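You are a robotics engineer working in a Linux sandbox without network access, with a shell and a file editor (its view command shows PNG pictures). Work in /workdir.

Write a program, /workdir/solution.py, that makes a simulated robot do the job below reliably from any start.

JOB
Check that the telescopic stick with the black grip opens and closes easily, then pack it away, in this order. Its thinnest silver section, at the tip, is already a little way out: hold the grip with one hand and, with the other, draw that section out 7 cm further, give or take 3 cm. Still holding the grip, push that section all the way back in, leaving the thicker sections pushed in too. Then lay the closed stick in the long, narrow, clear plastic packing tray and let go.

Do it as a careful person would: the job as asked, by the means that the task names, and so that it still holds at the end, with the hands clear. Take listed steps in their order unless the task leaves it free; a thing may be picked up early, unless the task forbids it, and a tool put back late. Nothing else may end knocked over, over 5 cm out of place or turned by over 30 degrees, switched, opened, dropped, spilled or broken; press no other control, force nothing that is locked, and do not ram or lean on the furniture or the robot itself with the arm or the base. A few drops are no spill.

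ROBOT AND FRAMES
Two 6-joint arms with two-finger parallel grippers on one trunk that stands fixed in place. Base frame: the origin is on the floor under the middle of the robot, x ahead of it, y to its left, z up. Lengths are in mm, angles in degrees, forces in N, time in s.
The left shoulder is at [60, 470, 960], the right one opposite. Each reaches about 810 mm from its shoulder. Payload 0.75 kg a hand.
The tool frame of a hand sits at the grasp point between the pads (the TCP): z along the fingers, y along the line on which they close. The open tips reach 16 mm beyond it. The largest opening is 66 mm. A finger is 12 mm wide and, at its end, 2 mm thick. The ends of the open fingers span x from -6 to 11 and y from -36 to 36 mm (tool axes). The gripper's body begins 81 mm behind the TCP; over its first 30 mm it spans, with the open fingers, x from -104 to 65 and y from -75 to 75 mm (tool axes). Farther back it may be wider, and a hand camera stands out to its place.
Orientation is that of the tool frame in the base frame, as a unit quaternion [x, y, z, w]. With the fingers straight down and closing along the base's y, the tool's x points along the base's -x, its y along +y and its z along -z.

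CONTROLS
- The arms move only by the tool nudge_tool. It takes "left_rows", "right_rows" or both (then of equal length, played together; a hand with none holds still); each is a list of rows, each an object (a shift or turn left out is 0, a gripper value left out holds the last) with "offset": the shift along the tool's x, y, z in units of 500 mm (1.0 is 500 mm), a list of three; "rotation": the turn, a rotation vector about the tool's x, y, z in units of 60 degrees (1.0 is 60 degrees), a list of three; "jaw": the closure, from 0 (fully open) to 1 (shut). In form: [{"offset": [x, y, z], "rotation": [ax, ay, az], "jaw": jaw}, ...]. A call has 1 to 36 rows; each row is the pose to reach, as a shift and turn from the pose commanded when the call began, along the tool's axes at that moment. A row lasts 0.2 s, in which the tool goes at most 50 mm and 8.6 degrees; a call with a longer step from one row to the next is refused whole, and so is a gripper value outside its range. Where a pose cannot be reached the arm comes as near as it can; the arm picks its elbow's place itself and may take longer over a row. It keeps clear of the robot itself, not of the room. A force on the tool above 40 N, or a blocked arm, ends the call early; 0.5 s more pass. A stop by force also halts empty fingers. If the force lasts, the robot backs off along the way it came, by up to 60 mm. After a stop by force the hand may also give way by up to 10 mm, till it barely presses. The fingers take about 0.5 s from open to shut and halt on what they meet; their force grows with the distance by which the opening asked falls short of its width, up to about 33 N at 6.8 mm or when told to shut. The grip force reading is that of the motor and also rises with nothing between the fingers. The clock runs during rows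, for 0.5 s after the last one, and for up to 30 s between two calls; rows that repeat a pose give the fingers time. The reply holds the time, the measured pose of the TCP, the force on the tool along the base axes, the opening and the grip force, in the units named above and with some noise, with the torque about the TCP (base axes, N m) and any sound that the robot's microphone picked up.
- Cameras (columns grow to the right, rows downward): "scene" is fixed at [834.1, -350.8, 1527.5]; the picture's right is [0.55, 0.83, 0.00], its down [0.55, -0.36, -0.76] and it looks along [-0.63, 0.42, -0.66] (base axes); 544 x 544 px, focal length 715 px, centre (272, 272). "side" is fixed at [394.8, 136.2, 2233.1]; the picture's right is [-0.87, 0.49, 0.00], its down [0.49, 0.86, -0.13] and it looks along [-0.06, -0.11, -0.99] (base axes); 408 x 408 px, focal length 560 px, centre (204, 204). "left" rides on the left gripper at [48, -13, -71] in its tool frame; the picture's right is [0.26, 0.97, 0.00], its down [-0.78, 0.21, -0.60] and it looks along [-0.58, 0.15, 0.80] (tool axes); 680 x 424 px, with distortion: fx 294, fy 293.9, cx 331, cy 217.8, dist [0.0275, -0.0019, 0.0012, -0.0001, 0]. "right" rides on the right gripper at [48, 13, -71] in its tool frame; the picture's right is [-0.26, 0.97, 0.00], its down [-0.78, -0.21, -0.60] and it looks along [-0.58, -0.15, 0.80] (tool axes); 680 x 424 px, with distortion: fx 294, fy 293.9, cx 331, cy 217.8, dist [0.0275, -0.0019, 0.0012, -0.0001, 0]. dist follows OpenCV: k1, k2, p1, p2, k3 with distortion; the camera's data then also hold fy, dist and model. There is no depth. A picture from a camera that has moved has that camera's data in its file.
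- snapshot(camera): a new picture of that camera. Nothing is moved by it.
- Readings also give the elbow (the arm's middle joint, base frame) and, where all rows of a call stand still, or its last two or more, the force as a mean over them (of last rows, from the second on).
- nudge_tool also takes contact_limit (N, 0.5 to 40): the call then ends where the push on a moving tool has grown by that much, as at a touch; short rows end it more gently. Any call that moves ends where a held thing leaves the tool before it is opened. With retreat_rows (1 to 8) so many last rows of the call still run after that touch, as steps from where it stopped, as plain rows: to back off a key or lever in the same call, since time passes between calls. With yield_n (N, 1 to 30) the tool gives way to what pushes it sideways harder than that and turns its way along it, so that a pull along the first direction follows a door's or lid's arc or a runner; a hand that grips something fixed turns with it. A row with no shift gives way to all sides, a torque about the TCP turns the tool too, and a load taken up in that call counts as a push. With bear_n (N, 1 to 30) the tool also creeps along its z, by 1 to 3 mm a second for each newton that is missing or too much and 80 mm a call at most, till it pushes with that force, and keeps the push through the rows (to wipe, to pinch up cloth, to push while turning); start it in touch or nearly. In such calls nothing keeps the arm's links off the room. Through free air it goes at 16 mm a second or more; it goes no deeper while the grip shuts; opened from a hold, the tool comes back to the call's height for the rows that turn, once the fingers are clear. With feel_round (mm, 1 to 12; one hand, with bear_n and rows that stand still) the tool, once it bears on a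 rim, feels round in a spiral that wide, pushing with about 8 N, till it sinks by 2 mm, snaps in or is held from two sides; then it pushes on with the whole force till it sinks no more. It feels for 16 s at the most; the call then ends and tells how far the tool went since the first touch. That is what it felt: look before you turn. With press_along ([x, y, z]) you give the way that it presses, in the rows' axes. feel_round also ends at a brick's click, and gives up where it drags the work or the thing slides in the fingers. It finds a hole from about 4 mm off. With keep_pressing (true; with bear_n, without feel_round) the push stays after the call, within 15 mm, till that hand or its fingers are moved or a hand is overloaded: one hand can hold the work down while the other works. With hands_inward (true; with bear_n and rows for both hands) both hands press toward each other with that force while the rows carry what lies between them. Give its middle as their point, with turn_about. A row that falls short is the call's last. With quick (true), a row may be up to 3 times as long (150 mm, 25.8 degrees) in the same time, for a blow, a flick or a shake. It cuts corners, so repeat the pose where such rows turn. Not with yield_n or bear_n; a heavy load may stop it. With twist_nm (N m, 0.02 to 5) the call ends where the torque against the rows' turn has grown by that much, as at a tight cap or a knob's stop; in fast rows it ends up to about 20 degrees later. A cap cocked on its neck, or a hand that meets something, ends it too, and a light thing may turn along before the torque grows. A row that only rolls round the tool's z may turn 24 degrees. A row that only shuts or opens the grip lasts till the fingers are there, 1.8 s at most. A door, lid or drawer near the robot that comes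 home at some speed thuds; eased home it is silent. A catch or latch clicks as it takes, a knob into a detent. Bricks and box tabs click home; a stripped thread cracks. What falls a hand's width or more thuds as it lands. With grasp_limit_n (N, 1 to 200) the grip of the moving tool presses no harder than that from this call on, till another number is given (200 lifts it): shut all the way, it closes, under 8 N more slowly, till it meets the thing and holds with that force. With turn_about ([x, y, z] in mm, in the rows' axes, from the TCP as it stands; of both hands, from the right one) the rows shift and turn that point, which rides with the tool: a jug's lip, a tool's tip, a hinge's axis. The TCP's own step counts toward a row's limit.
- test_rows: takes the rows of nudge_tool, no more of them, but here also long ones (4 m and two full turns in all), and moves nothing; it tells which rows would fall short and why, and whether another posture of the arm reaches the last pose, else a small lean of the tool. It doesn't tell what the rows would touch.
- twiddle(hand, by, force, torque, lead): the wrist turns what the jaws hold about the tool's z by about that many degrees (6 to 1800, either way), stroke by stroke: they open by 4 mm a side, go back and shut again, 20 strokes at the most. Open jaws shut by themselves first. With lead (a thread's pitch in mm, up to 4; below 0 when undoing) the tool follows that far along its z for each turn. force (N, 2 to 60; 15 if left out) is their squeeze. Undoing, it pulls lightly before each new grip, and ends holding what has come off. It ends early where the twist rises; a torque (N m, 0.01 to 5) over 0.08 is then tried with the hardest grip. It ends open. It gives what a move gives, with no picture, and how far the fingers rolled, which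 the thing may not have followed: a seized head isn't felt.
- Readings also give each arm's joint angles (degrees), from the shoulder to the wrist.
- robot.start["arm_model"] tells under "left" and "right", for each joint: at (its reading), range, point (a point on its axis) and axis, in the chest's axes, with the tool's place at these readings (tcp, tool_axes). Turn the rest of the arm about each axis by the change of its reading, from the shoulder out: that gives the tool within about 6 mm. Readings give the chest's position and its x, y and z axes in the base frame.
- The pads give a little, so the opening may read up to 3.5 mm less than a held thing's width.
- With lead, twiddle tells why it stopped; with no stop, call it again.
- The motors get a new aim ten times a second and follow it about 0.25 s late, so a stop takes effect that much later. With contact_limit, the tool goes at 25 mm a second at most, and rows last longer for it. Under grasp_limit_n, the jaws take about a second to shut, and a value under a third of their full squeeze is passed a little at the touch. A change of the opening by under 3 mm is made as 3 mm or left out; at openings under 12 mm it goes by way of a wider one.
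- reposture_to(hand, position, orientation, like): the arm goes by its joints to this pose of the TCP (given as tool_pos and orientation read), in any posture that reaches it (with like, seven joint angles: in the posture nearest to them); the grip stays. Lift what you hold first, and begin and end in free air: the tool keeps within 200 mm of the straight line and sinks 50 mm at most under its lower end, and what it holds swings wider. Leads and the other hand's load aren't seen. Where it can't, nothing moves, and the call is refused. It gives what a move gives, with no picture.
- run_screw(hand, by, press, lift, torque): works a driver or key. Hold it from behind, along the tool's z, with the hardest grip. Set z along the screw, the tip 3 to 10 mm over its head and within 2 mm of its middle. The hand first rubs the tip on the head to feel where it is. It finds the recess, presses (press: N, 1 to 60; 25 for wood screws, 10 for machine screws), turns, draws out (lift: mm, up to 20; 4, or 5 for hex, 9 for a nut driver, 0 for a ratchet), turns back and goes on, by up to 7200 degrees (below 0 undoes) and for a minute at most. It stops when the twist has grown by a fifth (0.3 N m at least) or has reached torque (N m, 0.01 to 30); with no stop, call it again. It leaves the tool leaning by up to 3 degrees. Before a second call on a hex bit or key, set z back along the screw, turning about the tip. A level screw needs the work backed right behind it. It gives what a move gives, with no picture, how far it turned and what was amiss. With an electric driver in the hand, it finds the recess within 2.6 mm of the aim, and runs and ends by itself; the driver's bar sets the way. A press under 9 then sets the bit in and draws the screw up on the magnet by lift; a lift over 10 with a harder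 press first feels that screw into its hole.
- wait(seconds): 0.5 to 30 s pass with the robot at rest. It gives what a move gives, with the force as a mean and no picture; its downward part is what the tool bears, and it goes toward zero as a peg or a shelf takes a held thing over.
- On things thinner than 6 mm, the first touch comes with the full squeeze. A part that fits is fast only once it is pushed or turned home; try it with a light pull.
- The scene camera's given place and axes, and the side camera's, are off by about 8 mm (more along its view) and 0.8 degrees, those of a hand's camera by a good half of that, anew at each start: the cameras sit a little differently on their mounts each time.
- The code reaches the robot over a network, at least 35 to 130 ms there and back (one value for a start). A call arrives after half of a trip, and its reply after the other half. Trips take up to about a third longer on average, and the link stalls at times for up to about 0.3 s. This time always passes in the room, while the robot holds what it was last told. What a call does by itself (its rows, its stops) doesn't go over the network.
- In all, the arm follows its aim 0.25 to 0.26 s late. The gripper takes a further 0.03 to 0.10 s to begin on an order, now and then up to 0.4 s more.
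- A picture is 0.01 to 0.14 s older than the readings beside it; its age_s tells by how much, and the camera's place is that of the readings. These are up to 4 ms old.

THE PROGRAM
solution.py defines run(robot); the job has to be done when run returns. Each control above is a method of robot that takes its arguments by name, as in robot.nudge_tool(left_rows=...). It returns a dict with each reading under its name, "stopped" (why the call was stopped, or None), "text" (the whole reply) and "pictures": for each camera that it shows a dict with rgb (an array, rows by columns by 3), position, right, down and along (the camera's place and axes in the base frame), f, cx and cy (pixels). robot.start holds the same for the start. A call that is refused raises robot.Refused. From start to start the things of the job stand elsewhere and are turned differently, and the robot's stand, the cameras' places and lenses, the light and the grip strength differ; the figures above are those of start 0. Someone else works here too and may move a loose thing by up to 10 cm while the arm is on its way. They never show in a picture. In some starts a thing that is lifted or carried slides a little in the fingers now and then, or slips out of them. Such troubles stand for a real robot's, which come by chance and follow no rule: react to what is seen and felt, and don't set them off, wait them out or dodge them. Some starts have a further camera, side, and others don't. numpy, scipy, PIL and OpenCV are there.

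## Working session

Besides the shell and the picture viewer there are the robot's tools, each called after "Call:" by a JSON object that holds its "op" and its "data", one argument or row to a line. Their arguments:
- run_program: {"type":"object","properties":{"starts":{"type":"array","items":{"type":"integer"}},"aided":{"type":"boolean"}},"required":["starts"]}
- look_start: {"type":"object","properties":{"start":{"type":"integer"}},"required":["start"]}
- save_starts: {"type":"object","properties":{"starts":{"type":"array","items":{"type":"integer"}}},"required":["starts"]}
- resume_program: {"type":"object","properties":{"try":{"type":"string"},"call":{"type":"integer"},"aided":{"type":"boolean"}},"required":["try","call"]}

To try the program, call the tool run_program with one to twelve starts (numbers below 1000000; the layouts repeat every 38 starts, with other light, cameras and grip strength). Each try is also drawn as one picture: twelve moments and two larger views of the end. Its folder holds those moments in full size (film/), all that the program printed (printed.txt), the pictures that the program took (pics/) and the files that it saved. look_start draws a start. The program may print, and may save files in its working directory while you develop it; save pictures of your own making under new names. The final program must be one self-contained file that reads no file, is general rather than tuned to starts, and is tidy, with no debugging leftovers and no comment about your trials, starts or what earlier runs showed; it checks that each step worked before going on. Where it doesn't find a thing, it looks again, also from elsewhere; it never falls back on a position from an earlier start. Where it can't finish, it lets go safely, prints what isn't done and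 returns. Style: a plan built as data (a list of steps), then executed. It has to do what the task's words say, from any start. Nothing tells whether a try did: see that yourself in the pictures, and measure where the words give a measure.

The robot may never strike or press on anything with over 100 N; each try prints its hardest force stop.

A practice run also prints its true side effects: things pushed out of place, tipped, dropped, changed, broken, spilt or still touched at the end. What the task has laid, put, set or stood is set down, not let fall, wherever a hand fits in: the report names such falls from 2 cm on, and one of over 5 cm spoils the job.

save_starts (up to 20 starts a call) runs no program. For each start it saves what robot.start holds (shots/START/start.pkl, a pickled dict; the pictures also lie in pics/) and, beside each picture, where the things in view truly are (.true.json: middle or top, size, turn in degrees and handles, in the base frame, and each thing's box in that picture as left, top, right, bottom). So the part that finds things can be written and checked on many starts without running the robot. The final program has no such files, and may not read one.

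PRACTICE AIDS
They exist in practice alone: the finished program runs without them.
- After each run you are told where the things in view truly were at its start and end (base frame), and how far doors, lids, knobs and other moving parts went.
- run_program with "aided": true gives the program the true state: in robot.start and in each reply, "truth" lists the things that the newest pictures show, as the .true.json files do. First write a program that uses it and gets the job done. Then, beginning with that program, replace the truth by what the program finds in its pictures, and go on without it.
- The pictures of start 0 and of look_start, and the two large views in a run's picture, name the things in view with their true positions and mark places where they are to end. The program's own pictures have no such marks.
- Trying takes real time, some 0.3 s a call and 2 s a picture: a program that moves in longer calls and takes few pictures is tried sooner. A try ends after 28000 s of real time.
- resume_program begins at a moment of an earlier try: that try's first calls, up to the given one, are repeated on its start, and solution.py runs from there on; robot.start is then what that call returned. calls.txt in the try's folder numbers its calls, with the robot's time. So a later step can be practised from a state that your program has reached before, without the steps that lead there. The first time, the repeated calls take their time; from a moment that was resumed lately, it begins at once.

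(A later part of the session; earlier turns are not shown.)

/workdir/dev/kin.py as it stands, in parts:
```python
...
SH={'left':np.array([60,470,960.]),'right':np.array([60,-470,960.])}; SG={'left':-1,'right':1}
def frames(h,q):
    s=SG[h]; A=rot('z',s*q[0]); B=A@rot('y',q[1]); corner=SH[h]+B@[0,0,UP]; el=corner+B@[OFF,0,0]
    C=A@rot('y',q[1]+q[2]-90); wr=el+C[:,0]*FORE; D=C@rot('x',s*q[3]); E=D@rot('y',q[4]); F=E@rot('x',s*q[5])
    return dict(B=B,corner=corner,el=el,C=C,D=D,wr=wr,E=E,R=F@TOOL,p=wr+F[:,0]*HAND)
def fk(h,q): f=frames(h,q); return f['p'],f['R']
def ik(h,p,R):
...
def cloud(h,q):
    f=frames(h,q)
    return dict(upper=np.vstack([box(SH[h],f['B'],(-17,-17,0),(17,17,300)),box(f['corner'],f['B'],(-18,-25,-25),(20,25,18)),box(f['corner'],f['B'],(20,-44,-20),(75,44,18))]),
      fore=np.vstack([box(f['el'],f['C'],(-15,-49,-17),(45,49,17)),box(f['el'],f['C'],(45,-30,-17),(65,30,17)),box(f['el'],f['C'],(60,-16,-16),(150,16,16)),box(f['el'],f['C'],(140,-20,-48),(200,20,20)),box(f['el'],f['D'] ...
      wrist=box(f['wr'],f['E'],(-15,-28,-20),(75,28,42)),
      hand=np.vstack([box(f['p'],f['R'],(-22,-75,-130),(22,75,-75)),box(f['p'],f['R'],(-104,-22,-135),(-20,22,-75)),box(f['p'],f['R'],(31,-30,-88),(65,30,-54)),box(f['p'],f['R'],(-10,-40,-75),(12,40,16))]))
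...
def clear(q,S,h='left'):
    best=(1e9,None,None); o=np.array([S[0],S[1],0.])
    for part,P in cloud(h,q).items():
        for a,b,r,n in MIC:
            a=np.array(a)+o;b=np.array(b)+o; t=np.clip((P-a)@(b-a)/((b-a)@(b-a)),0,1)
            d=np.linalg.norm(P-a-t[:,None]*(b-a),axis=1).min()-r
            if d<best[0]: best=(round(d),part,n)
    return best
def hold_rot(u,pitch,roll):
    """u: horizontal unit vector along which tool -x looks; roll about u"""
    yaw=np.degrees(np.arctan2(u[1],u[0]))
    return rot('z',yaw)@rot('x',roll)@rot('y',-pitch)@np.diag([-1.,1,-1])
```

```bash
cd /workdir && cat > dev/t6.py <<'E'
import sys; sys.path.insert(0,'/workdir/dev')
from kin import *; import pickle, itertools
np.set_printoptions(precision=0,suppress=True,linewidth=200)
SS=[(356,138),(356,188),(356,238),(406,88),(406,188)]
def seg(a,b,S,n=12):
    a=np.array(a,float);b=np.array(b,float); return min(clear(a+(b-a)*t,S) for t in np.linspace(0,1,n))
for F in [(-54,166,-90,85,0),(-54,166,-80,85,0),(-54,166,-80,100,0),(-52,165,-80,100,0),(-50,165,-85,100,0)]:
    f=frames('left',(0,*F)); H=cloud('left',(0,*F))['hand']
    print(F,'wr',f['wr'],'low',H[:,2].min().round(),'rmin',np.hypot(H[:,0]-60,H[:,1]-470).min().round(),[seg((-75,*F),(100,*F),S,36)[0] for S in SS])
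F=(-54,166,-80,100,0)
for w in (95,105,115):
  for mid in [(-5,118),(-5,130)]:
    W=[(w,*F),(w,*mid,-80,100,0),(w-6,18,92,-80,100,0),(84,32,68,-70,90,0),(60,36,52,-20,88,-10)]
    print(w,mid,[[seg(W[i],W[i+1],S)[0] for i in range(len(W)-1)] for S in SS])
for w in W: f=frames('left',w); print(w,'tcp',f['p'],'wr',f['wr'],'lowest',cloud('left',w)['hand'][:,2].min().round())
print('left fetch')
u=np.array([-.19,-.98,0]);Z=np.array([0,0,1.])
for S in [(356,188),(356,238),(406,188),(406,238),(456,138),(456,188),(456,238),(506,188),(506,238)]:
    row=''
    for a in (-90,-50,-10,30):
      for th in (-20,0):
            R=hold_rot(u,th,0); cs=[]
            for dz in (4,35,70):
                q=ik('left',np.array([*S,940])-u*a+Z*dz,R)
                cs.append(None if q is None else clear(q,S)[0])
                if dz==35: top=frames('left',q)['corner'][2] if q is not None else 1000
            row+=f" {'  -' if None in cs else '%3d'%min(cs)}/{top-1000:3.0f}"
      row+=' |'
    row+=' R'
    for a,th in ((-60,30),(-100,30),(-100,35)):
        R=hold_rot(-u,th,0); w=np.array([*S,940])-u*a+Z*4-R[:,2]*200-SH['right']; row+=' %d'%np.linalg.norm(w)
    print(S,row)
E
python3 dev/t6.py
```

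```text
(-54, 166, -90, 85, 0) wr [ 130.  470. 1072.] low 990.0 rmin 77.0 [33, 37, 42, 43, 53]
(-54, 166, -80, 85, 0) wr [ 130.  470. 1072.] low 972.0 rmin 62.0 [46, 56, 61, 76, 78]
(-54, 166, -80, 100, 0) wr [ 130.  470. 1072.] low 983.0 rmin 52.0 [50, 51, 58, 64, 76]
(-52, 165, -80, 100, 0) wr [ 136.  470. 1074.] low 986.0 rmin 52.0 [46, 47, 54, 61, 73]
(-50, 165, -85, 100, 0) wr [ 140.  470. 1072.] low 994.0 rmin 60.0 [32, 34, 44, 48, 61]
95 (-5, 118) [[20, 12, 29, 48], [6, 5, 41, 85], [1, 10, 75, 127], [53, 61, 62, 37], [52, 52, 83, 88]]
95 (-5, 130) [[22, 11, 29, 48], [5, 5, 41, 85], [0, 10, 75, 127], [64, 61, 62, 37], [52, 52, 83, 88]]
105 (-5, 118) [[27, 22, 43, 48], [10, 10, 54, 85], [-2, 11, 85, 127], [73, 79, 76, 37], [55, 57, 97, 88]]
105 (-5, 130) [[28, 21, 43, 48], [9, 10, 54, 85], [-1, 11, 85, 127], [79, 78, 76, 37], [55, 58, 97, 88]]
115 (-5, 118) [[33, 31, 54, 48], [10, 16, 66, 85], [-8, 15, 95, 127], [94, 94, 76, 37], [54, 61, 110, 88]]
115 (-5, 130) [[32, 30, 54, 48], [10, 18, 66, 85], [-8, 15, 95, 127], [99, 94, 76, 37], [53, 61, 110, 88]]
(115, -54, 166, -80, 100, 0) tcp [ 225.  365. 1053.] wr [  30.  406. 1072.] lowest 983.0
(115, -5, 130, -80, 100, 0) tcp [ 138.  179. 1084.] wr [ -58.  217. 1092.] lowest 1008.0
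(109, 18, 92, -80, 100, 0) tcp [ 117.   41. 1104.] wr [ -80.   62. 1124.] lowest 1034.0
(84, 32, 68, -70, 90, 0) tcp [ 298.   -1. 1063.] wr [ 113.  -32. 1131.] lowest 1015.0
(60, 36, 52, -20, 88, -10) tcp [388.  38. 991.] wr [ 322.   16. 1178.] lowest 962.0
left fetch
(356, 188)   67/212   7/239 |  27/229  -3/247 |   2/241 -12/253 |  -5/249 -14/257 | R 588 551 535
(356, 238)   55/235  16/251 |  28/245   3/256 |  15/252  -5/258 |   0/256 -14/260 | R 631 594 578
(406, 188)   97/188  38/223 |  58/212  23/235 |  32/227   8/243 |  17/237   3/249 | R 612 576 561
(406, 238)   83/220  47/240 |  58/233  29/247 |  42/242  20/252 |  25/248  10/255 | R 654 617 601
(456, 138)    -/  0   -/130 |   -/  0  59/184 |   -/161  43/205 |  53/192  36/219 | R 601 567 553
(456, 188)    -/125  74/198 |  96/181  54/215 |  67/203  38/226 |  50/218  30/234 | R 639 605 590
(456, 238)  118/195  78/223 |  91/213  58/232 |  72/225  46/239 |  54/234  36/244 | R 679 644 628
(506, 188)    -/  0   -/  0 |   -/  0  92/177 |   -/157  76/196 |  87/185  61/208 | R 669 635 621
(506, 238)    -/136 112/192 | 129/178  93/207 | 106/198  76/217 |  87/210  66/223 | R 707 673 658
```

```bash
cd /workdir
mkdir -p src && cat > src/a_head.py <<'E'
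"""Try the telescopic stick (draw its tip out, push it home) and lay it in the clear tray."""
from dataclasses import dataclass, field, replace

import cv2
import numpy as np
from scipy.spatial.transform import Rotation

X, Y, Z = np.eye(3)


class Trouble(Exception):
    """A step did not work out; `resume` names the step from which to go on, if there is one."""

    def __init__(self, why, resume=None):
        super().__init__(why)
        self.resume = resume


def unit(v):
    return v / np.linalg.norm(v, axis=-1, keepdims=True)


def level(v):
    return unit(v * [1, 1, 0])


def turn(vector_deg):
    return Rotation.from_rotvec(vector_deg, degrees=True).as_matrix()


def turn_of(matrix):
    return Rotation.from_matrix(matrix).as_rotvec(degrees=True)


def heading(yaw_deg):
    return turn(Z * yaw_deg) @ X


def yaw_of(v):
    return np.degrees(np.arctan2(v[1], v[0]))


E
cat > src/b_arms.py <<'E'
# ---------------------------------------------------------------- arms

UPPER_ARM, ELBOW_OFFSET, FOREARM, WRIST_TO_TCP = 300.0, 59.55, 300.0, 200.0
JOINT_LOW = np.array([-170, -95, 24, -170, 14, -168])
JOINT_HIGH = np.array([170, 66, 172, 170, 116, 168])
HAND_TO_TOOL = np.array([[0.0, 0, 1], [0, 1, 0], [-1, 0, 0]])
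FULL_OPENING = 66.0
FINGERTIP = 16.0


@dataclass
class Pose:
    p: np.ndarray
    R: np.ndarray

    def shifted(self, by):
        return Pose(self.p + by, self.R)

    def gap(self, other):
        """Distance (mm) and angle (degrees) to another pose."""
        return np.linalg.norm(other.p - self.p), np.linalg.norm(turn_of(self.R.T @ other.R))

    def towards(self, other, share):
        return Pose(self.p + share * (other.p - self.p), self.R @ turn(share * turn_of(self.R.T @ other.R)))


def straddling(look, pitch=0.0, roll=0.0):
    """Tool axes for fingers that close across the line `look`, with the camera looking along it.

    Pitch leans the fingers toward `look`; roll turns the hand about that line.
    """
    side = unit(np.cross(Z, look))
    frame = np.column_stack([look, side, np.cross(look, side)])
    return frame @ turn(X * roll) @ turn(-Y * pitch) @ np.diag([-1.0, 1, -1])


class Arm:
    """Kinematics of one arm, and what is known of its command and of the play in its joints."""

    def __init__(self, name, readings):
        self.name = name
        self.sign = -1 if name == "left" else 1
        self.shoulder = np.array(readings["arm_model"][name]["point"][1]) + [0, 0, readings["chest position"][2]]
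        self.play = np.array([0.2, 1.0, 0.4, 0.2, 0.2, 0.2])
        self.read(readings)
        self.restart()

    def read(self, readings):
        self.pose = Pose(np.array(readings[self.name + "_tool_pos"], float),
                         Rotation.from_quat(readings[self.name + "_orientation"]).as_matrix())
        self.width = readings[self.name + "_gripper_width"]
        self.joints = self.solve(self.pose)

    def restart(self):
        """The command lies where the arm is, as at the start and after a stop."""
        self.command, self.goal, self.lead = self.joints.copy(), self.joints.copy(), np.zeros(6)

    def links(self, q):
        """Top corner of the upper arm, and the tool's pose."""
        waist = turn(Z * self.sign * q[0])
        upper, fore = waist @ turn(Y * q[1]), waist @ turn(Y * (q[1] + q[2] - 90))
        corner = self.shoulder + upper[:, 2] * UPPER_ARM
        wrist = corner + upper[:, 0] * ELBOW_OFFSET + fore[:, 0] * FOREARM
        hand = fore @ turn(X * self.sign * q[3]) @ turn(Y * q[4]) @ turn(X * self.sign * q[5])
        return corner, Pose(wrist + hand[:, 0] * WRIST_TO_TCP, hand @ HAND_TO_TOOL)

    def tool(self, q):
        return self.links(q)[1]

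    def solve(self, pose):
        """Joint angles for a pose; the arm is straight where the pose is too far."""
        wrist = pose.p - pose.R[:, 2] * WRIST_TO_TCP - self.shoulder
        span, upper = np.linalg.norm(wrist), np.hypot(UPPER_ARM, ELBOW_OFFSET)
        rise = np.degrees(np.arcsin(wrist[2] / span))
        at_shoulder, at_wrist = (np.degrees(np.arccos(min(1.0, (a * a + span * span - b * b) / (2 * a * span))))
                                 for a, b in ((upper, FOREARM), (FOREARM, upper)))
        lean = 90 - np.degrees(np.arctan2(ELBOW_OFFSET, UPPER_ARM)) - rise - at_shoulder
        bend = 90 - lean - rise + at_wrist
        fore = turn(Z * yaw_of(wrist)) @ turn(Y * (lean + bend - 90))
        roll, pitch, spin = Rotation.from_matrix(fore.T @ pose.R @ HAND_TO_TOOL.T).as_euler("XYX", degrees=True)
        return np.array([self.sign * yaw_of(wrist), lean, bend, self.sign * roll, pitch, self.sign * spin])

    def margin(self, *poses):
        """Degrees that the joints have left at the worst of these poses; below 0 one is out of reach."""
        q = np.array([self.solve(pose) for pose in poses])
        return min((q - JOINT_LOW).min(), (JOINT_HIGH - q).min())

    def elbow_top(self, *poses):
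        return max(self.links(self.solve(pose))[0][2] for pose in poses)

    def line(self, pose, start, step):
        """Joint angles along the straight way from the joint angles `start` to a pose."""
        here = self.tool(start)
        distance, angle = here.gap(pose)
        count = int(np.ceil(max(distance / step, angle / min(5.5, step / 4), 1)))
        return [self.solve(here.towards(pose, k / count)) for k in range(1, count + 1)]

    def swing(self, q, start):
        """Joint angles along an even turn of all joints from `start` to q."""
        fine = [self.tool(start + (q - start) * share) for share in np.linspace(0, 1, 21)]
        distance, angle = 20 * np.max([a.gap(b) for a, b in zip(fine, fine[1:])], axis=0)
        count = int(np.ceil(max(distance / 28, angle / 5.5, 1)))
        return [start + (q - start) * k / count for k in range(1, count + 1)]

    def rows(self, path, start):
        """Rows that carry the joints from `start` along a path, leading each joint by its play."""
        origin = previous = self.tool(self.command)
        sag = np.clip(self.command - start - self.lead, -3, 3)
        rows = []
        for before, q in zip([start] + path, path):
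            self.lead = np.where(np.abs(q - before) > 0.04, np.sign(q - before) * self.play / 2, self.lead)
            self.command, self.goal = q + sag + self.lead, q
            pose = self.tool(self.command)
            distance, angle = previous.gap(pose)
            parts = int(np.ceil(max(distance / 48, angle / 8.2, 1)))
            for part in range(1, parts + 1):
                row = previous.towards(pose, part / parts)
                rows.append({"offset": (origin.R.T @ (row.p - origin.p) / 500).tolist(),
                             "rotation": (turn_of(origin.R.T @ row.R) / 60).tolist()})
            previous = pose
        return rows


class Body:
    """Moves the two arms."""

    def __init__(self, robot):
        self.robot = robot
        self.left, self.right = Arm("left", robot.start), Arm("right", robot.start)
        self.arms = (self.left, self.right)

    def other(self, arm):
        return self.right if arm is self.left else self.left

    def send(self, rows, **options):
        """One call of nudge_tool; tells why it ended early, if it did."""
        count = max(len(r) for r in rows.values())
        padded = {arm.name + "_rows": r + r[-1:] * (count - len(r)) for arm, r in rows.items()}
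        reply = self.robot.nudge_tool(**padded, **options)
        for arm in self.arms:
            arm.read(reply)
        stopped = reply["stopped"] or ("out of reach" if "out of reach" in reply["text"] else None)
        if stopped:
            for arm in rows:
                arm.restart()
        return stopped

    def follow(self, paths, starts, **options):
        """Run joint paths, in as many calls as they need."""
        for first in range(0, max(len(path) for path in paths.values()), 28):
            rows = {arm: arm.rows(path[first:first + 28], path[first - 1] if first else starts[arm])
                    for arm, path in paths.items() if path[first:]}
            stopped = self.send(rows, **options)
            if stopped:
                return stopped
        return None

    def glide(self, targets, step=28.0, in_touch=False, **options):
        """Move hands along straight lines. A hand in touch goes on from its last goal, and so keeps its push."""
        starts = {arm: arm.goal if in_touch else arm.joints for arm in targets}
        paths = {arm: arm.line(pose, starts[arm], step) for arm, pose in targets.items()}
        for arm, path in paths.items():
            if np.any(path[-1] < JOINT_LOW - 4) or np.any(path[-1] > JOINT_HIGH + 3):
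                raise Trouble(f"the {arm.name} hand cannot reach {np.round(targets[arm].p)}")
        return self.follow(paths, starts, **options)

    def swing(self, arm, postures):
        """Turn the joints evenly through a list of postures."""
        path = [arm.joints]
        for q in postures:
            path += arm.swing(np.array(q, float), path[-1])
        return self.follow({arm: path[1:]}, {arm: path[0]})

    def settle(self, arm, pose, within=1.5, step=28.0):
        """Go to a pose through free air, and correct until the readings are there."""
        stopped = self.glide({arm: pose}, step)
        for _ in range(4):
            distance, angle = arm.pose.gap(pose)
            if stopped or (distance < within and angle < 0.45 * within):
                break
            stopped = self.glide({arm: pose}, step)
        return stopped

    def jaws(self, arm, opening, **options):
        row = {"offset": [0, 0, 0], "rotation": [0, 0, 0], "jaw": float(np.clip(1 - opening / FULL_OPENING, 0, 1))}
        return self.send({arm: [row, row]}, **options)

    def measure_play(self):
        """Rock all joints a little: the lag going one way less the lag going back is a joint's play."""
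        rock, lags = np.array([1.0, 2.2, -2.2, 1.5, 1.5, 1.5]), []
        middle = {arm: arm.joints for arm in self.arms}
        for way in (-1, 0):
            paths = {arm: [middle[arm] + way * rock] * 2 for arm in self.arms}
            if self.follow(paths, {arm: arm.joints for arm in self.arms}):
                return
            lags.append([arm.command - arm.joints for arm in self.arms])
        for arm, there, back in zip(self.arms, *lags):
            arm.play = np.clip(0.85 * (back - there) * np.sign(rock), 0.1, [0.6, 3.0, 1.2, 0.5, 0.5, 0.5])


E
cat > dev/trace.py <<'E'
import pickle
np.set_printoptions(precision=1,suppress=True,linewidth=200)
class Spy:
    """dev wrapper: logs every call"""
    def __init__(s,robot): s._r=robot; s.start=robot.start; s.Refused=robot.Refused; s.log=[('start',{},robot.start)]; s.last=robot.start
    def __getattr__(s,n):
        f=getattr(s._r,n)
        def call(**k):
            r=f(**k); s.log.append((n,k,r)); s.last=r
            if r['stopped'] or 'out of reach' in r['text']: print('  !!',len(s.log)-1,r['stopped'],[l for l in r['text'].split('\n') if 'reach' in l])
            return r
        return call
    def save(s): pickle.dump(s.log,open('log.pkl','wb'))
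def truth(rep,name):
    t=rep['truth']
    for x in (t if isinstance(t,list) else t['things']):
        if x['name']==name: return x
E
cat > dev/t7.py <<'E'
import sys; sys.path.insert(0,'/workdir/dev')
from kin import *; import pickle
np.set_printoptions(precision=0,suppress=True,linewidth=200)
def ray(s,px):
    p=pickle.load(open(f'/workdir/shots/{s}/start.pkl','rb'))['pictures']['scene']
    d=p['along']+p['right']*(px[0]-p['cx'])/p['f']+p['down']*(px[1]-p['cy'])/p['f']; return p['position'],d/np.linalg.norm(d)
A=np.zeros((3,3));b=np.zeros(3)
for s,px in [(10,(465,195)),(19,(282,220)),(21,(247,224)),(28,(205,208)),(26,(478,280)),(12,(75,248))]:
    o,d=ray(s,px);M=np.eye(3)-np.outer(d,d);A+=M;b+=M@o
pole=np.linalg.solve(A,b); print('pole foot',pole)
SS=[(356,138),(356,188),(356,238),(406,88),(406,188)]
def seg(a,b,S,n=12):
    a=np.array(a,float);b=np.array(b,float); return min(clear(a+(b-a)*t,S) for t in np.linspace(0,1,n))
def pl(a,b):
    a=np.array(a,float);b=np.array(b,float); return round(min(np.linalg.norm(np.vstack(list(cloud('left',a+(b-a)*t).values()))[:,:2]-pole[:2],axis=1).min() for t in np.linspace(0,1,12))-25)
F=(-54,166,-80,92,0)
W=[(104,*F),(104,-5,125,-80,92,0),(98,12,98,-80,92,0),(80,28,66,-75,88,0),(58,36,45,-35,85,-10),(48,38,42,0,92,-42)]
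for i in range(len(W)-1): print([seg(W[i],W[i+1],S)[0] for S in SS],pl(W[i],W[i+1]))
for w in W: f=frames('left',w); print(w,'tcp',f['p'],'wr',f['wr'],'lowest',cloud('left',w)['hand'][:,2].min().round())
print('near starts -> ready')
L=pickle.load(open('/workdir/dev/layouts.pkl','rb'))
for RD in [(55,38,42,0,92,-35),(62,38,42,0,92,-28),(66,36,46,0,90,-24)]:
    print(RD,fk('left',RD)[0],[ (s,seg(q,RD,S)[0]) for s,S,T,y,q in L if q[0]>0 and seg(q,RD,S,6)[0]<45])
E
python3 dev/t7.py
```

```text
pole foot [-202.   -3.  824.]
[27, 9, -2, 87, 55] 196
[20, 9, 11, 74, 57] 164
[27, 35, 56, 59, 82] 164
[37, 71, 113, 34, 84] 289
[42, 82, 120, 23, 73] 399
(104, -54, 166, -80, 92, 0) tcp [ 239.  373. 1043.] wr [  43.  402. 1072.] lowest 977.0
(104, -5, 125, -80, 92, 0) tcp [ 186.  161. 1087.] wr [ -11.  186. 1114.] lowest 1022.0
(98, 12, 98, -80, 92, 0) tcp [ 201.   62. 1108.] wr [   4.   71. 1138.] lowest 1043.0
(80, 28, 66, -75, 88, 0) tcp [ 336.   15. 1124.] wr [ 146.  -15. 1176.] lowest 1070.0
(58, 36, 45, -35, 85, -10) tcp [ 456.   53. 1056.] wr [ 336.   28. 1215.] lowest 1018.0
(48, 38, 42, 0, 92, -42) tcp [ 431.   58. 1014.] wr [ 413.   78. 1212.] lowest 993.0
near starts -> ready
(55, 38, 42, 0, 92, -35) [ 378.   15. 1014.] [(0, 23), (1, 16), (2, 32), (4, 35), (5, 34), (8, 35), (11, 30), (12, 41), (14, 35), (20, 35), (23, 38), (24, 30), (25, 34), (30, 31), (31, 36), (32, 36), (34, 39), (35, 25), (37, 35), (39, 32)]
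(62, 38, 42, 0, 92, -28) [ 321.  -20. 1014.] [(0, 23), (1, 16), (2, 32), (4, 35), (5, 36), (8, 35), (11, 30), (12, 41), (14, 36), (20, 36), (23, 38), (24, 30), (25, 34), (30, 31), (31, 36), (32, 36), (34, 39), (35, 25), (37, 36), (39, 32)]
(66, 36, 46, 0, 90, -24) [ 283.  -32. 1011.] [(0, 23), (1, 16), (2, 32), (4, 35), (5, 36), (8, 35), (11, 30), (12, 41), (14, 37), (20, 36), (23, 38), (24, 30), (25, 34), (30, 31), (31, 36), (32, 36), (34, 39), (35, 25), (37, 37), (39, 32)]
```

```bash
cd /workdir && ls -la . src dev runs && cat src/a_head.py && cat src/b_arms.py
```

```text
.:
total 52
drwxr-xr-x  8 agent agent 4096 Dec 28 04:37 .
drwxr-xr-x 22 root  root  4096 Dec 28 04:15 ..
drwxr-xr-x  2 agent agent 4096 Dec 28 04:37 dev
-rw-r--r--  1 agent agent  869 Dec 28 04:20 dump.py
-rw-r--r--  1 agent agent  780 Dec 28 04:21 dump2.py
drwxr-xr-x  2 agent agent 4096 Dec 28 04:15 pics
drwxr-xr-x  5 agent agent 4096 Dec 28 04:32 runs
drwxr-xr-x 36 agent agent 4096 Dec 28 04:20 shots
-rw-r--r--  1 agent agent 7500 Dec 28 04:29 solution.py
drwxr-xr-x  2 agent agent 4096 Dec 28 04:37 src
drwxr-xr-x  3 agent agent 4096 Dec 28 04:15 start0

dev:
total 68
drwxr-xr-x 2 agent agent 4096 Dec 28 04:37 .
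drwxr-xr-x 8 agent agent 4096 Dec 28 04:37 ..
-rw-r--r-- 1 agent agent 1166 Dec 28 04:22 e1.py
-rw-r--r-- 1 agent agent 1932 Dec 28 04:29 e2.py
-rw-r--r-- 1 agent agent 3215 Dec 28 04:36 kin.py
-rw-r--r-- 1 agent agent 5358 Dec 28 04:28 layouts.pkl
-rw-r--r-- 1 agent agent 2445 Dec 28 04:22 lib0.py
-rw-r--r-- 1 agent agent  555 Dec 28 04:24 mont.py
-rw-r--r-- 1 agent agent 1958 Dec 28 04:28 t1.py
-rw-r--r-- 1 agent agent  865 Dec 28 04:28 t2.py
-rw-r--r-- 1 agent agent 1116 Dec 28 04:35 t3.py
-rw-r--r-- 1 agent agent 1555 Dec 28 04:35 t4.py
-rw-r--r-- 1 agent agent 1045 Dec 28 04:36 t5.py
-rw-r--r-- 1 agent agent 1828 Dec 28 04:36 t6.py
-rw-r--r-- 1 agent agent 1593 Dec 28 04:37 t7.py
-rw-r--r-- 1 agent agent  775 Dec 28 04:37 trace.py

runs:
total 20
drwxr-xr-x 5 agent agent 4096 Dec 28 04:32 .
drwxr-xr-x 8 agent agent 4096 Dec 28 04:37 ..
drwxr-xr-x 4 agent agent 4096 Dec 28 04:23 003_start8
drwxr-xr-x 4 agent agent 4096 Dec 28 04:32 004_start26
drwxr-xr-x 4 agent agent 4096 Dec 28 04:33 005_start29

src:
total 24
drwxr-xr-x 2 agent agent 4096 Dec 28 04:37 .
drwxr-xr-x 8 agent agent 4096 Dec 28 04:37 ..
-rw-r--r-- 1 agent agent  890 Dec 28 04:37 a_head.py
-rw-r--r-- 1 agent agent 9496 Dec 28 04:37 b_arms.py
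"""Try the telescopic stick (draw its tip out, push it home) and lay it in the clear tray."""
from dataclasses import dataclass, field, replace

import cv2
import numpy as np
from scipy.spatial.transform import Rotation

X, Y, Z = np.eye(3)


class Trouble(Exception):
    """A step did not work out; `resume` names the step from which to go on, if there is one."""

    def __init__(self, why, resume=None):
        super().__init__(why)
        self.resume = resume


def unit(v):
    return v / np.linalg.norm(v, axis=-1, keepdims=True)


def level(v):
    return unit(v * [1, 1, 0])


def turn(vector_deg):
    return Rotation.from_rotvec(vector_deg, degrees=True).as_matrix()


def turn_of(matrix):
    return Rotation.from_matrix(matrix).as_rotvec(degrees=True)


def heading(yaw_deg):
    return turn(Z * yaw_deg) @ X


def yaw_of(v):
    return np.degrees(np.arctan2(v[1], v[0]))


# ---------------------------------------------------------------- arms

UPPER_ARM, ELBOW_OFFSET, FOREARM, WRIST_TO_TCP = 300.0, 59.55, 300.0, 200.0
JOINT_LOW = np.array([-170, -95, 24, -170, 14, -168])
JOINT_HIGH = np.array([170, 66, 172, 170, 116, 168])
HAND_TO_TOOL = np.array([[0.0, 0, 1], [0, 1, 0], [-1, 0, 0]])
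FULL_OPENING = 66.0
FINGERTIP = 16.0


@dataclass
class Pose:
    p: np.ndarray
    R: np.ndarray

    def shifted(self, by):
        return Pose(self.p + by, self.R)

    def gap(self, other):
        """Distance (mm) and angle (degrees) to another pose."""
        return np.linalg.norm(other.p - self.p), np.linalg.norm(turn_of(self.R.T @ other.R))

    def towards(self, other, share):
        return Pose(self.p + share * (other.p - self.p), self.R @ turn(share * turn_of(self.R.T @ other.R)))


def straddling(look, pitch=0.0, roll=0.0):
    """Tool axes for fingers that close across the line `look`, with the camera looking along it.

    Pitch leans the fingers toward `look`; roll turns the hand about that line.
    """
    side = unit(np.cross(Z, look))
    frame = np.column_stack([look, side, np.cross(look, side)])
    return frame @ turn(X * roll) @ turn(-Y * pitch) @ np.diag([-1.0, 1, -1])


class Arm:
    """Kinematics of one arm, and what is known of its command and of the play in its joints."""

    def __init__(self, name, readings):
        self.name = name
        self.sign = -1 if name == "left" else 1
        self.shoulder = np.array(readings["arm_model"][name]["point"][1]) + [0, 0, readings["chest position"][2]]
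        self.play = np.array([0.2, 1.0, 0.4, 0.2, 0.2, 0.2])
        self.read(readings)
        self.restart()

    def read(self, readings):
        self.pose = Pose(np.array(readings[self.name + "_tool_pos"], float),
                         Rotation.from_quat(readings[self.name + "_orientation"]).as_matrix())
        self.width = readings[self.name + "_gripper_width"]
        self.joints = self.solve(self.pose)

    def restart(self):
        """The command lies where the arm is, as at the start and after a stop."""
        self.command, self.goal, self.lead = self.joints.copy(), self.joints.copy(), np.zeros(6)

    def links(self, q):
        """Top corner of the upper arm, and the tool's pose."""
        waist = turn(Z * self.sign * q[0])
        upper, fore = waist @ turn(Y * q[1]), waist @ turn(Y * (q[1] + q[2] - 90))
        corner = self.shoulder + upper[:, 2] * UPPER_ARM
        wrist = corner + upper[:, 0] * ELBOW_OFFSET + fore[:, 0] * FOREARM
        hand = fore @ turn(X * self.sign * q[3]) @ turn(Y * q[4]) @ turn(X * self.sign * q[5])
        return corner, Pose(wrist + hand[:, 0] * WRIST_TO_TCP, hand @ HAND_TO_TOOL)

    def tool(self, q):
        return self.links(q)[1]

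    def solve(self, pose):
        """Joint angles for a pose; the arm is straight where the pose is too far."""
        wrist = pose.p - pose.R[:, 2] * WRIST_TO_TCP - self.shoulder
        span, upper = np.linalg.norm(wrist), np.hypot(UPPER_ARM, ELBOW_OFFSET)
        rise = np.degrees(np.arcsin(wrist[2] / span))
        at_shoulder, at_wrist = (np.degrees(np.arccos(min(1.0, (a * a + span * span - b * b) / (2 * a * span))))
                                 for a, b in ((upper, FOREARM), (FOREARM, upper)))
        lean = 90 - np.degrees(np.arctan2(ELBOW_OFFSET, UPPER_ARM)) - rise - at_shoulder
        bend = 90 - lean - rise + at_wrist
        fore = turn(Z * yaw_of(wrist)) @ turn(Y * (lean + bend - 90))
        roll, pitch, spin = Rotation.from_matrix(fore.T @ pose.R @ HAND_TO_TOOL.T).as_euler("XYX", degrees=True)
        return np.array([self.sign * yaw_of(wrist), lean, bend, self.sign * roll, pitch, self.sign * spin])

    def margin(self, *poses):
        """Degrees that the joints have left at the worst of these poses; below 0 one is out of reach."""
        q = np.array([self.solve(pose) for pose in poses])
        return min((q - JOINT_LOW).min(), (JOINT_HIGH - q).min())

    def elbow_top(self, *poses):
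        return max(self.links(self.solve(pose))[0][2] for pose in poses)

    def line(self, pose, start, step):
        """Joint angles along the straight way from the joint angles `start` to a pose."""
        here = self.tool(start)
        distance, angle = here.gap(pose)
        count = int(np.ceil(max(distance / step, angle / min(5.5, step / 4), 1)))
        return [self.solve(here.towards(pose, k / count)) for k in range(1, count + 1)]

    def swing(self, q, start):
        """Joint angles along an even turn of all joints from `start` to q."""
        fine = [self.tool(start + (q - start) * share) for share in np.linspace(0, 1, 21)]
        distance, angle = 20 * np.max([a.gap(b) for a, b in zip(fine, fine[1:])], axis=0)
        count = int(np.ceil(max(distance / 28, angle / 5.5, 1)))
        return [start + (q - start) * k / count for k in range(1, count + 1)]

    def rows(self, path, start):
        """Rows that carry the joints from `start` along a path, leading each joint by its play."""
        origin = previous = self.tool(self.command)
        sag = np.clip(self.command - start - self.lead, -3, 3)
        rows = []
        for before, q in zip([start] + path, path):
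            self.lead = np.where(np.abs(q - before) > 0.04, np.sign(q - before) * self.play / 2, self.lead)
            self.command, self.goal = q + sag + self.lead, q
            pose = self.tool(self.command)
            distance, angle = previous.gap(pose)
            parts = int(np.ceil(max(distance / 48, angle / 8.2, 1)))
            for part in range(1, parts + 1):
                row = previous.towards(pose, part / parts)
                rows.append({"offset": (origin.R.T @ (row.p - origin.p) / 500).tolist(),
                             "rotation": (turn_of(origin.R.T @ row.R) / 60).tolist()})
            previous = pose
        return rows


class Body:
    """Moves the two arms."""

    def __init__(self, robot):
        self.robot = robot
        self.left, self.right = Arm("left", robot.start), Arm("right", robot.start)
        self.arms = (self.left, self.right)

    def other(self, arm):
        return self.right if arm is self.left else self.left

    def send(self, rows, **options):
        """One call of nudge_tool; tells why it ended early, if it did."""
        count = max(len(r) for r in rows.values())
        padded = {arm.name + "_rows": r + r[-1:] * (count - len(r)) for arm, r in rows.items()}
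        reply = self.robot.nudge_tool(**padded, **options)
        for arm in self.arms:
            arm.read(reply)
        stopped = reply["stopped"] or ("out of reach" if "out of reach" in reply["text"] else None)
        if stopped:
            for arm in rows:
                arm.restart()
        return stopped

    def follow(self, paths, starts, **options):
        """Run joint paths, in as many calls as they need."""
        for first in range(0, max(len(path) for path in paths.values()), 28):
            rows = {arm: arm.rows(path[first:first + 28], path[first - 1] if first else starts[arm])
                    for arm, path in paths.items() if path[first:]}
            stopped = self.send(rows, **options)
            if stopped:
                return stopped
        return None

    def glide(self, targets, step=28.0, in_touch=False, **options):
        """Move hands along straight lines. A hand in touch goes on from its last goal, and so keeps its push."""
        starts = {arm: arm.goal if in_touch else arm.joints for arm in targets}
        paths = {arm: arm.line(pose, starts[arm], step) for arm, pose in targets.items()}
        for arm, path in paths.items():
            if np.any(path[-1] < JOINT_LOW - 4) or np.any(path[-1] > JOINT_HIGH + 3):
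                raise Trouble(f"the {arm.name} hand cannot reach {np.round(targets[arm].p)}")
        return self.follow(paths, starts, **options)

    def swing(self, arm, postures):
        """Turn the joints evenly through a list of postures."""
        path = [arm.joints]
        for q in postures:
            path += arm.swing(np.array(q, float), path[-1])
        return self.follow({arm: path[1:]}, {arm: path[0]})

    def settle(self, arm, pose, within=1.5, step=28.0):
        """Go to a pose through free air, and correct until the readings are there."""
        stopped = self.glide({arm: pose}, step)
        for _ in range(4):
            distance, angle = arm.pose.gap(pose)
            if stopped or (distance < within and angle < 0.45 * within):
                break
            stopped = self.glide({arm: pose}, step)
        return stopped

    def jaws(self, arm, opening, **options):
        row = {"offset": [0, 0, 0], "rotation": [0, 0, 0], "jaw": float(np.clip(1 - opening / FULL_OPENING, 0, 1))}
        return self.send({arm: [row, row]}, **options)

    def measure_play(self):
        """Rock all joints a little: the lag going one way less the lag going back is a joint's play."""
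        rock, lags = np.array([1.0, 2.2, -2.2, 1.5, 1.5, 1.5]), []
        middle = {arm: arm.joints for arm in self.arms}
        for way in (-1, 0):
            paths = {arm: [middle[arm] + way * rock] * 2 for arm in self.arms}
            if self.follow(paths, {arm: arm.joints for arm in self.arms}):
                return
            lags.append([arm.command - arm.joints for arm in self.arms])
        for arm, there, back in zip(self.arms, *lags):
            arm.play = np.clip(0.85 * (back - there) * np.sign(rock), 0.1, [0.6, 3.0, 1.2, 0.5, 0.5, 0.5])
```

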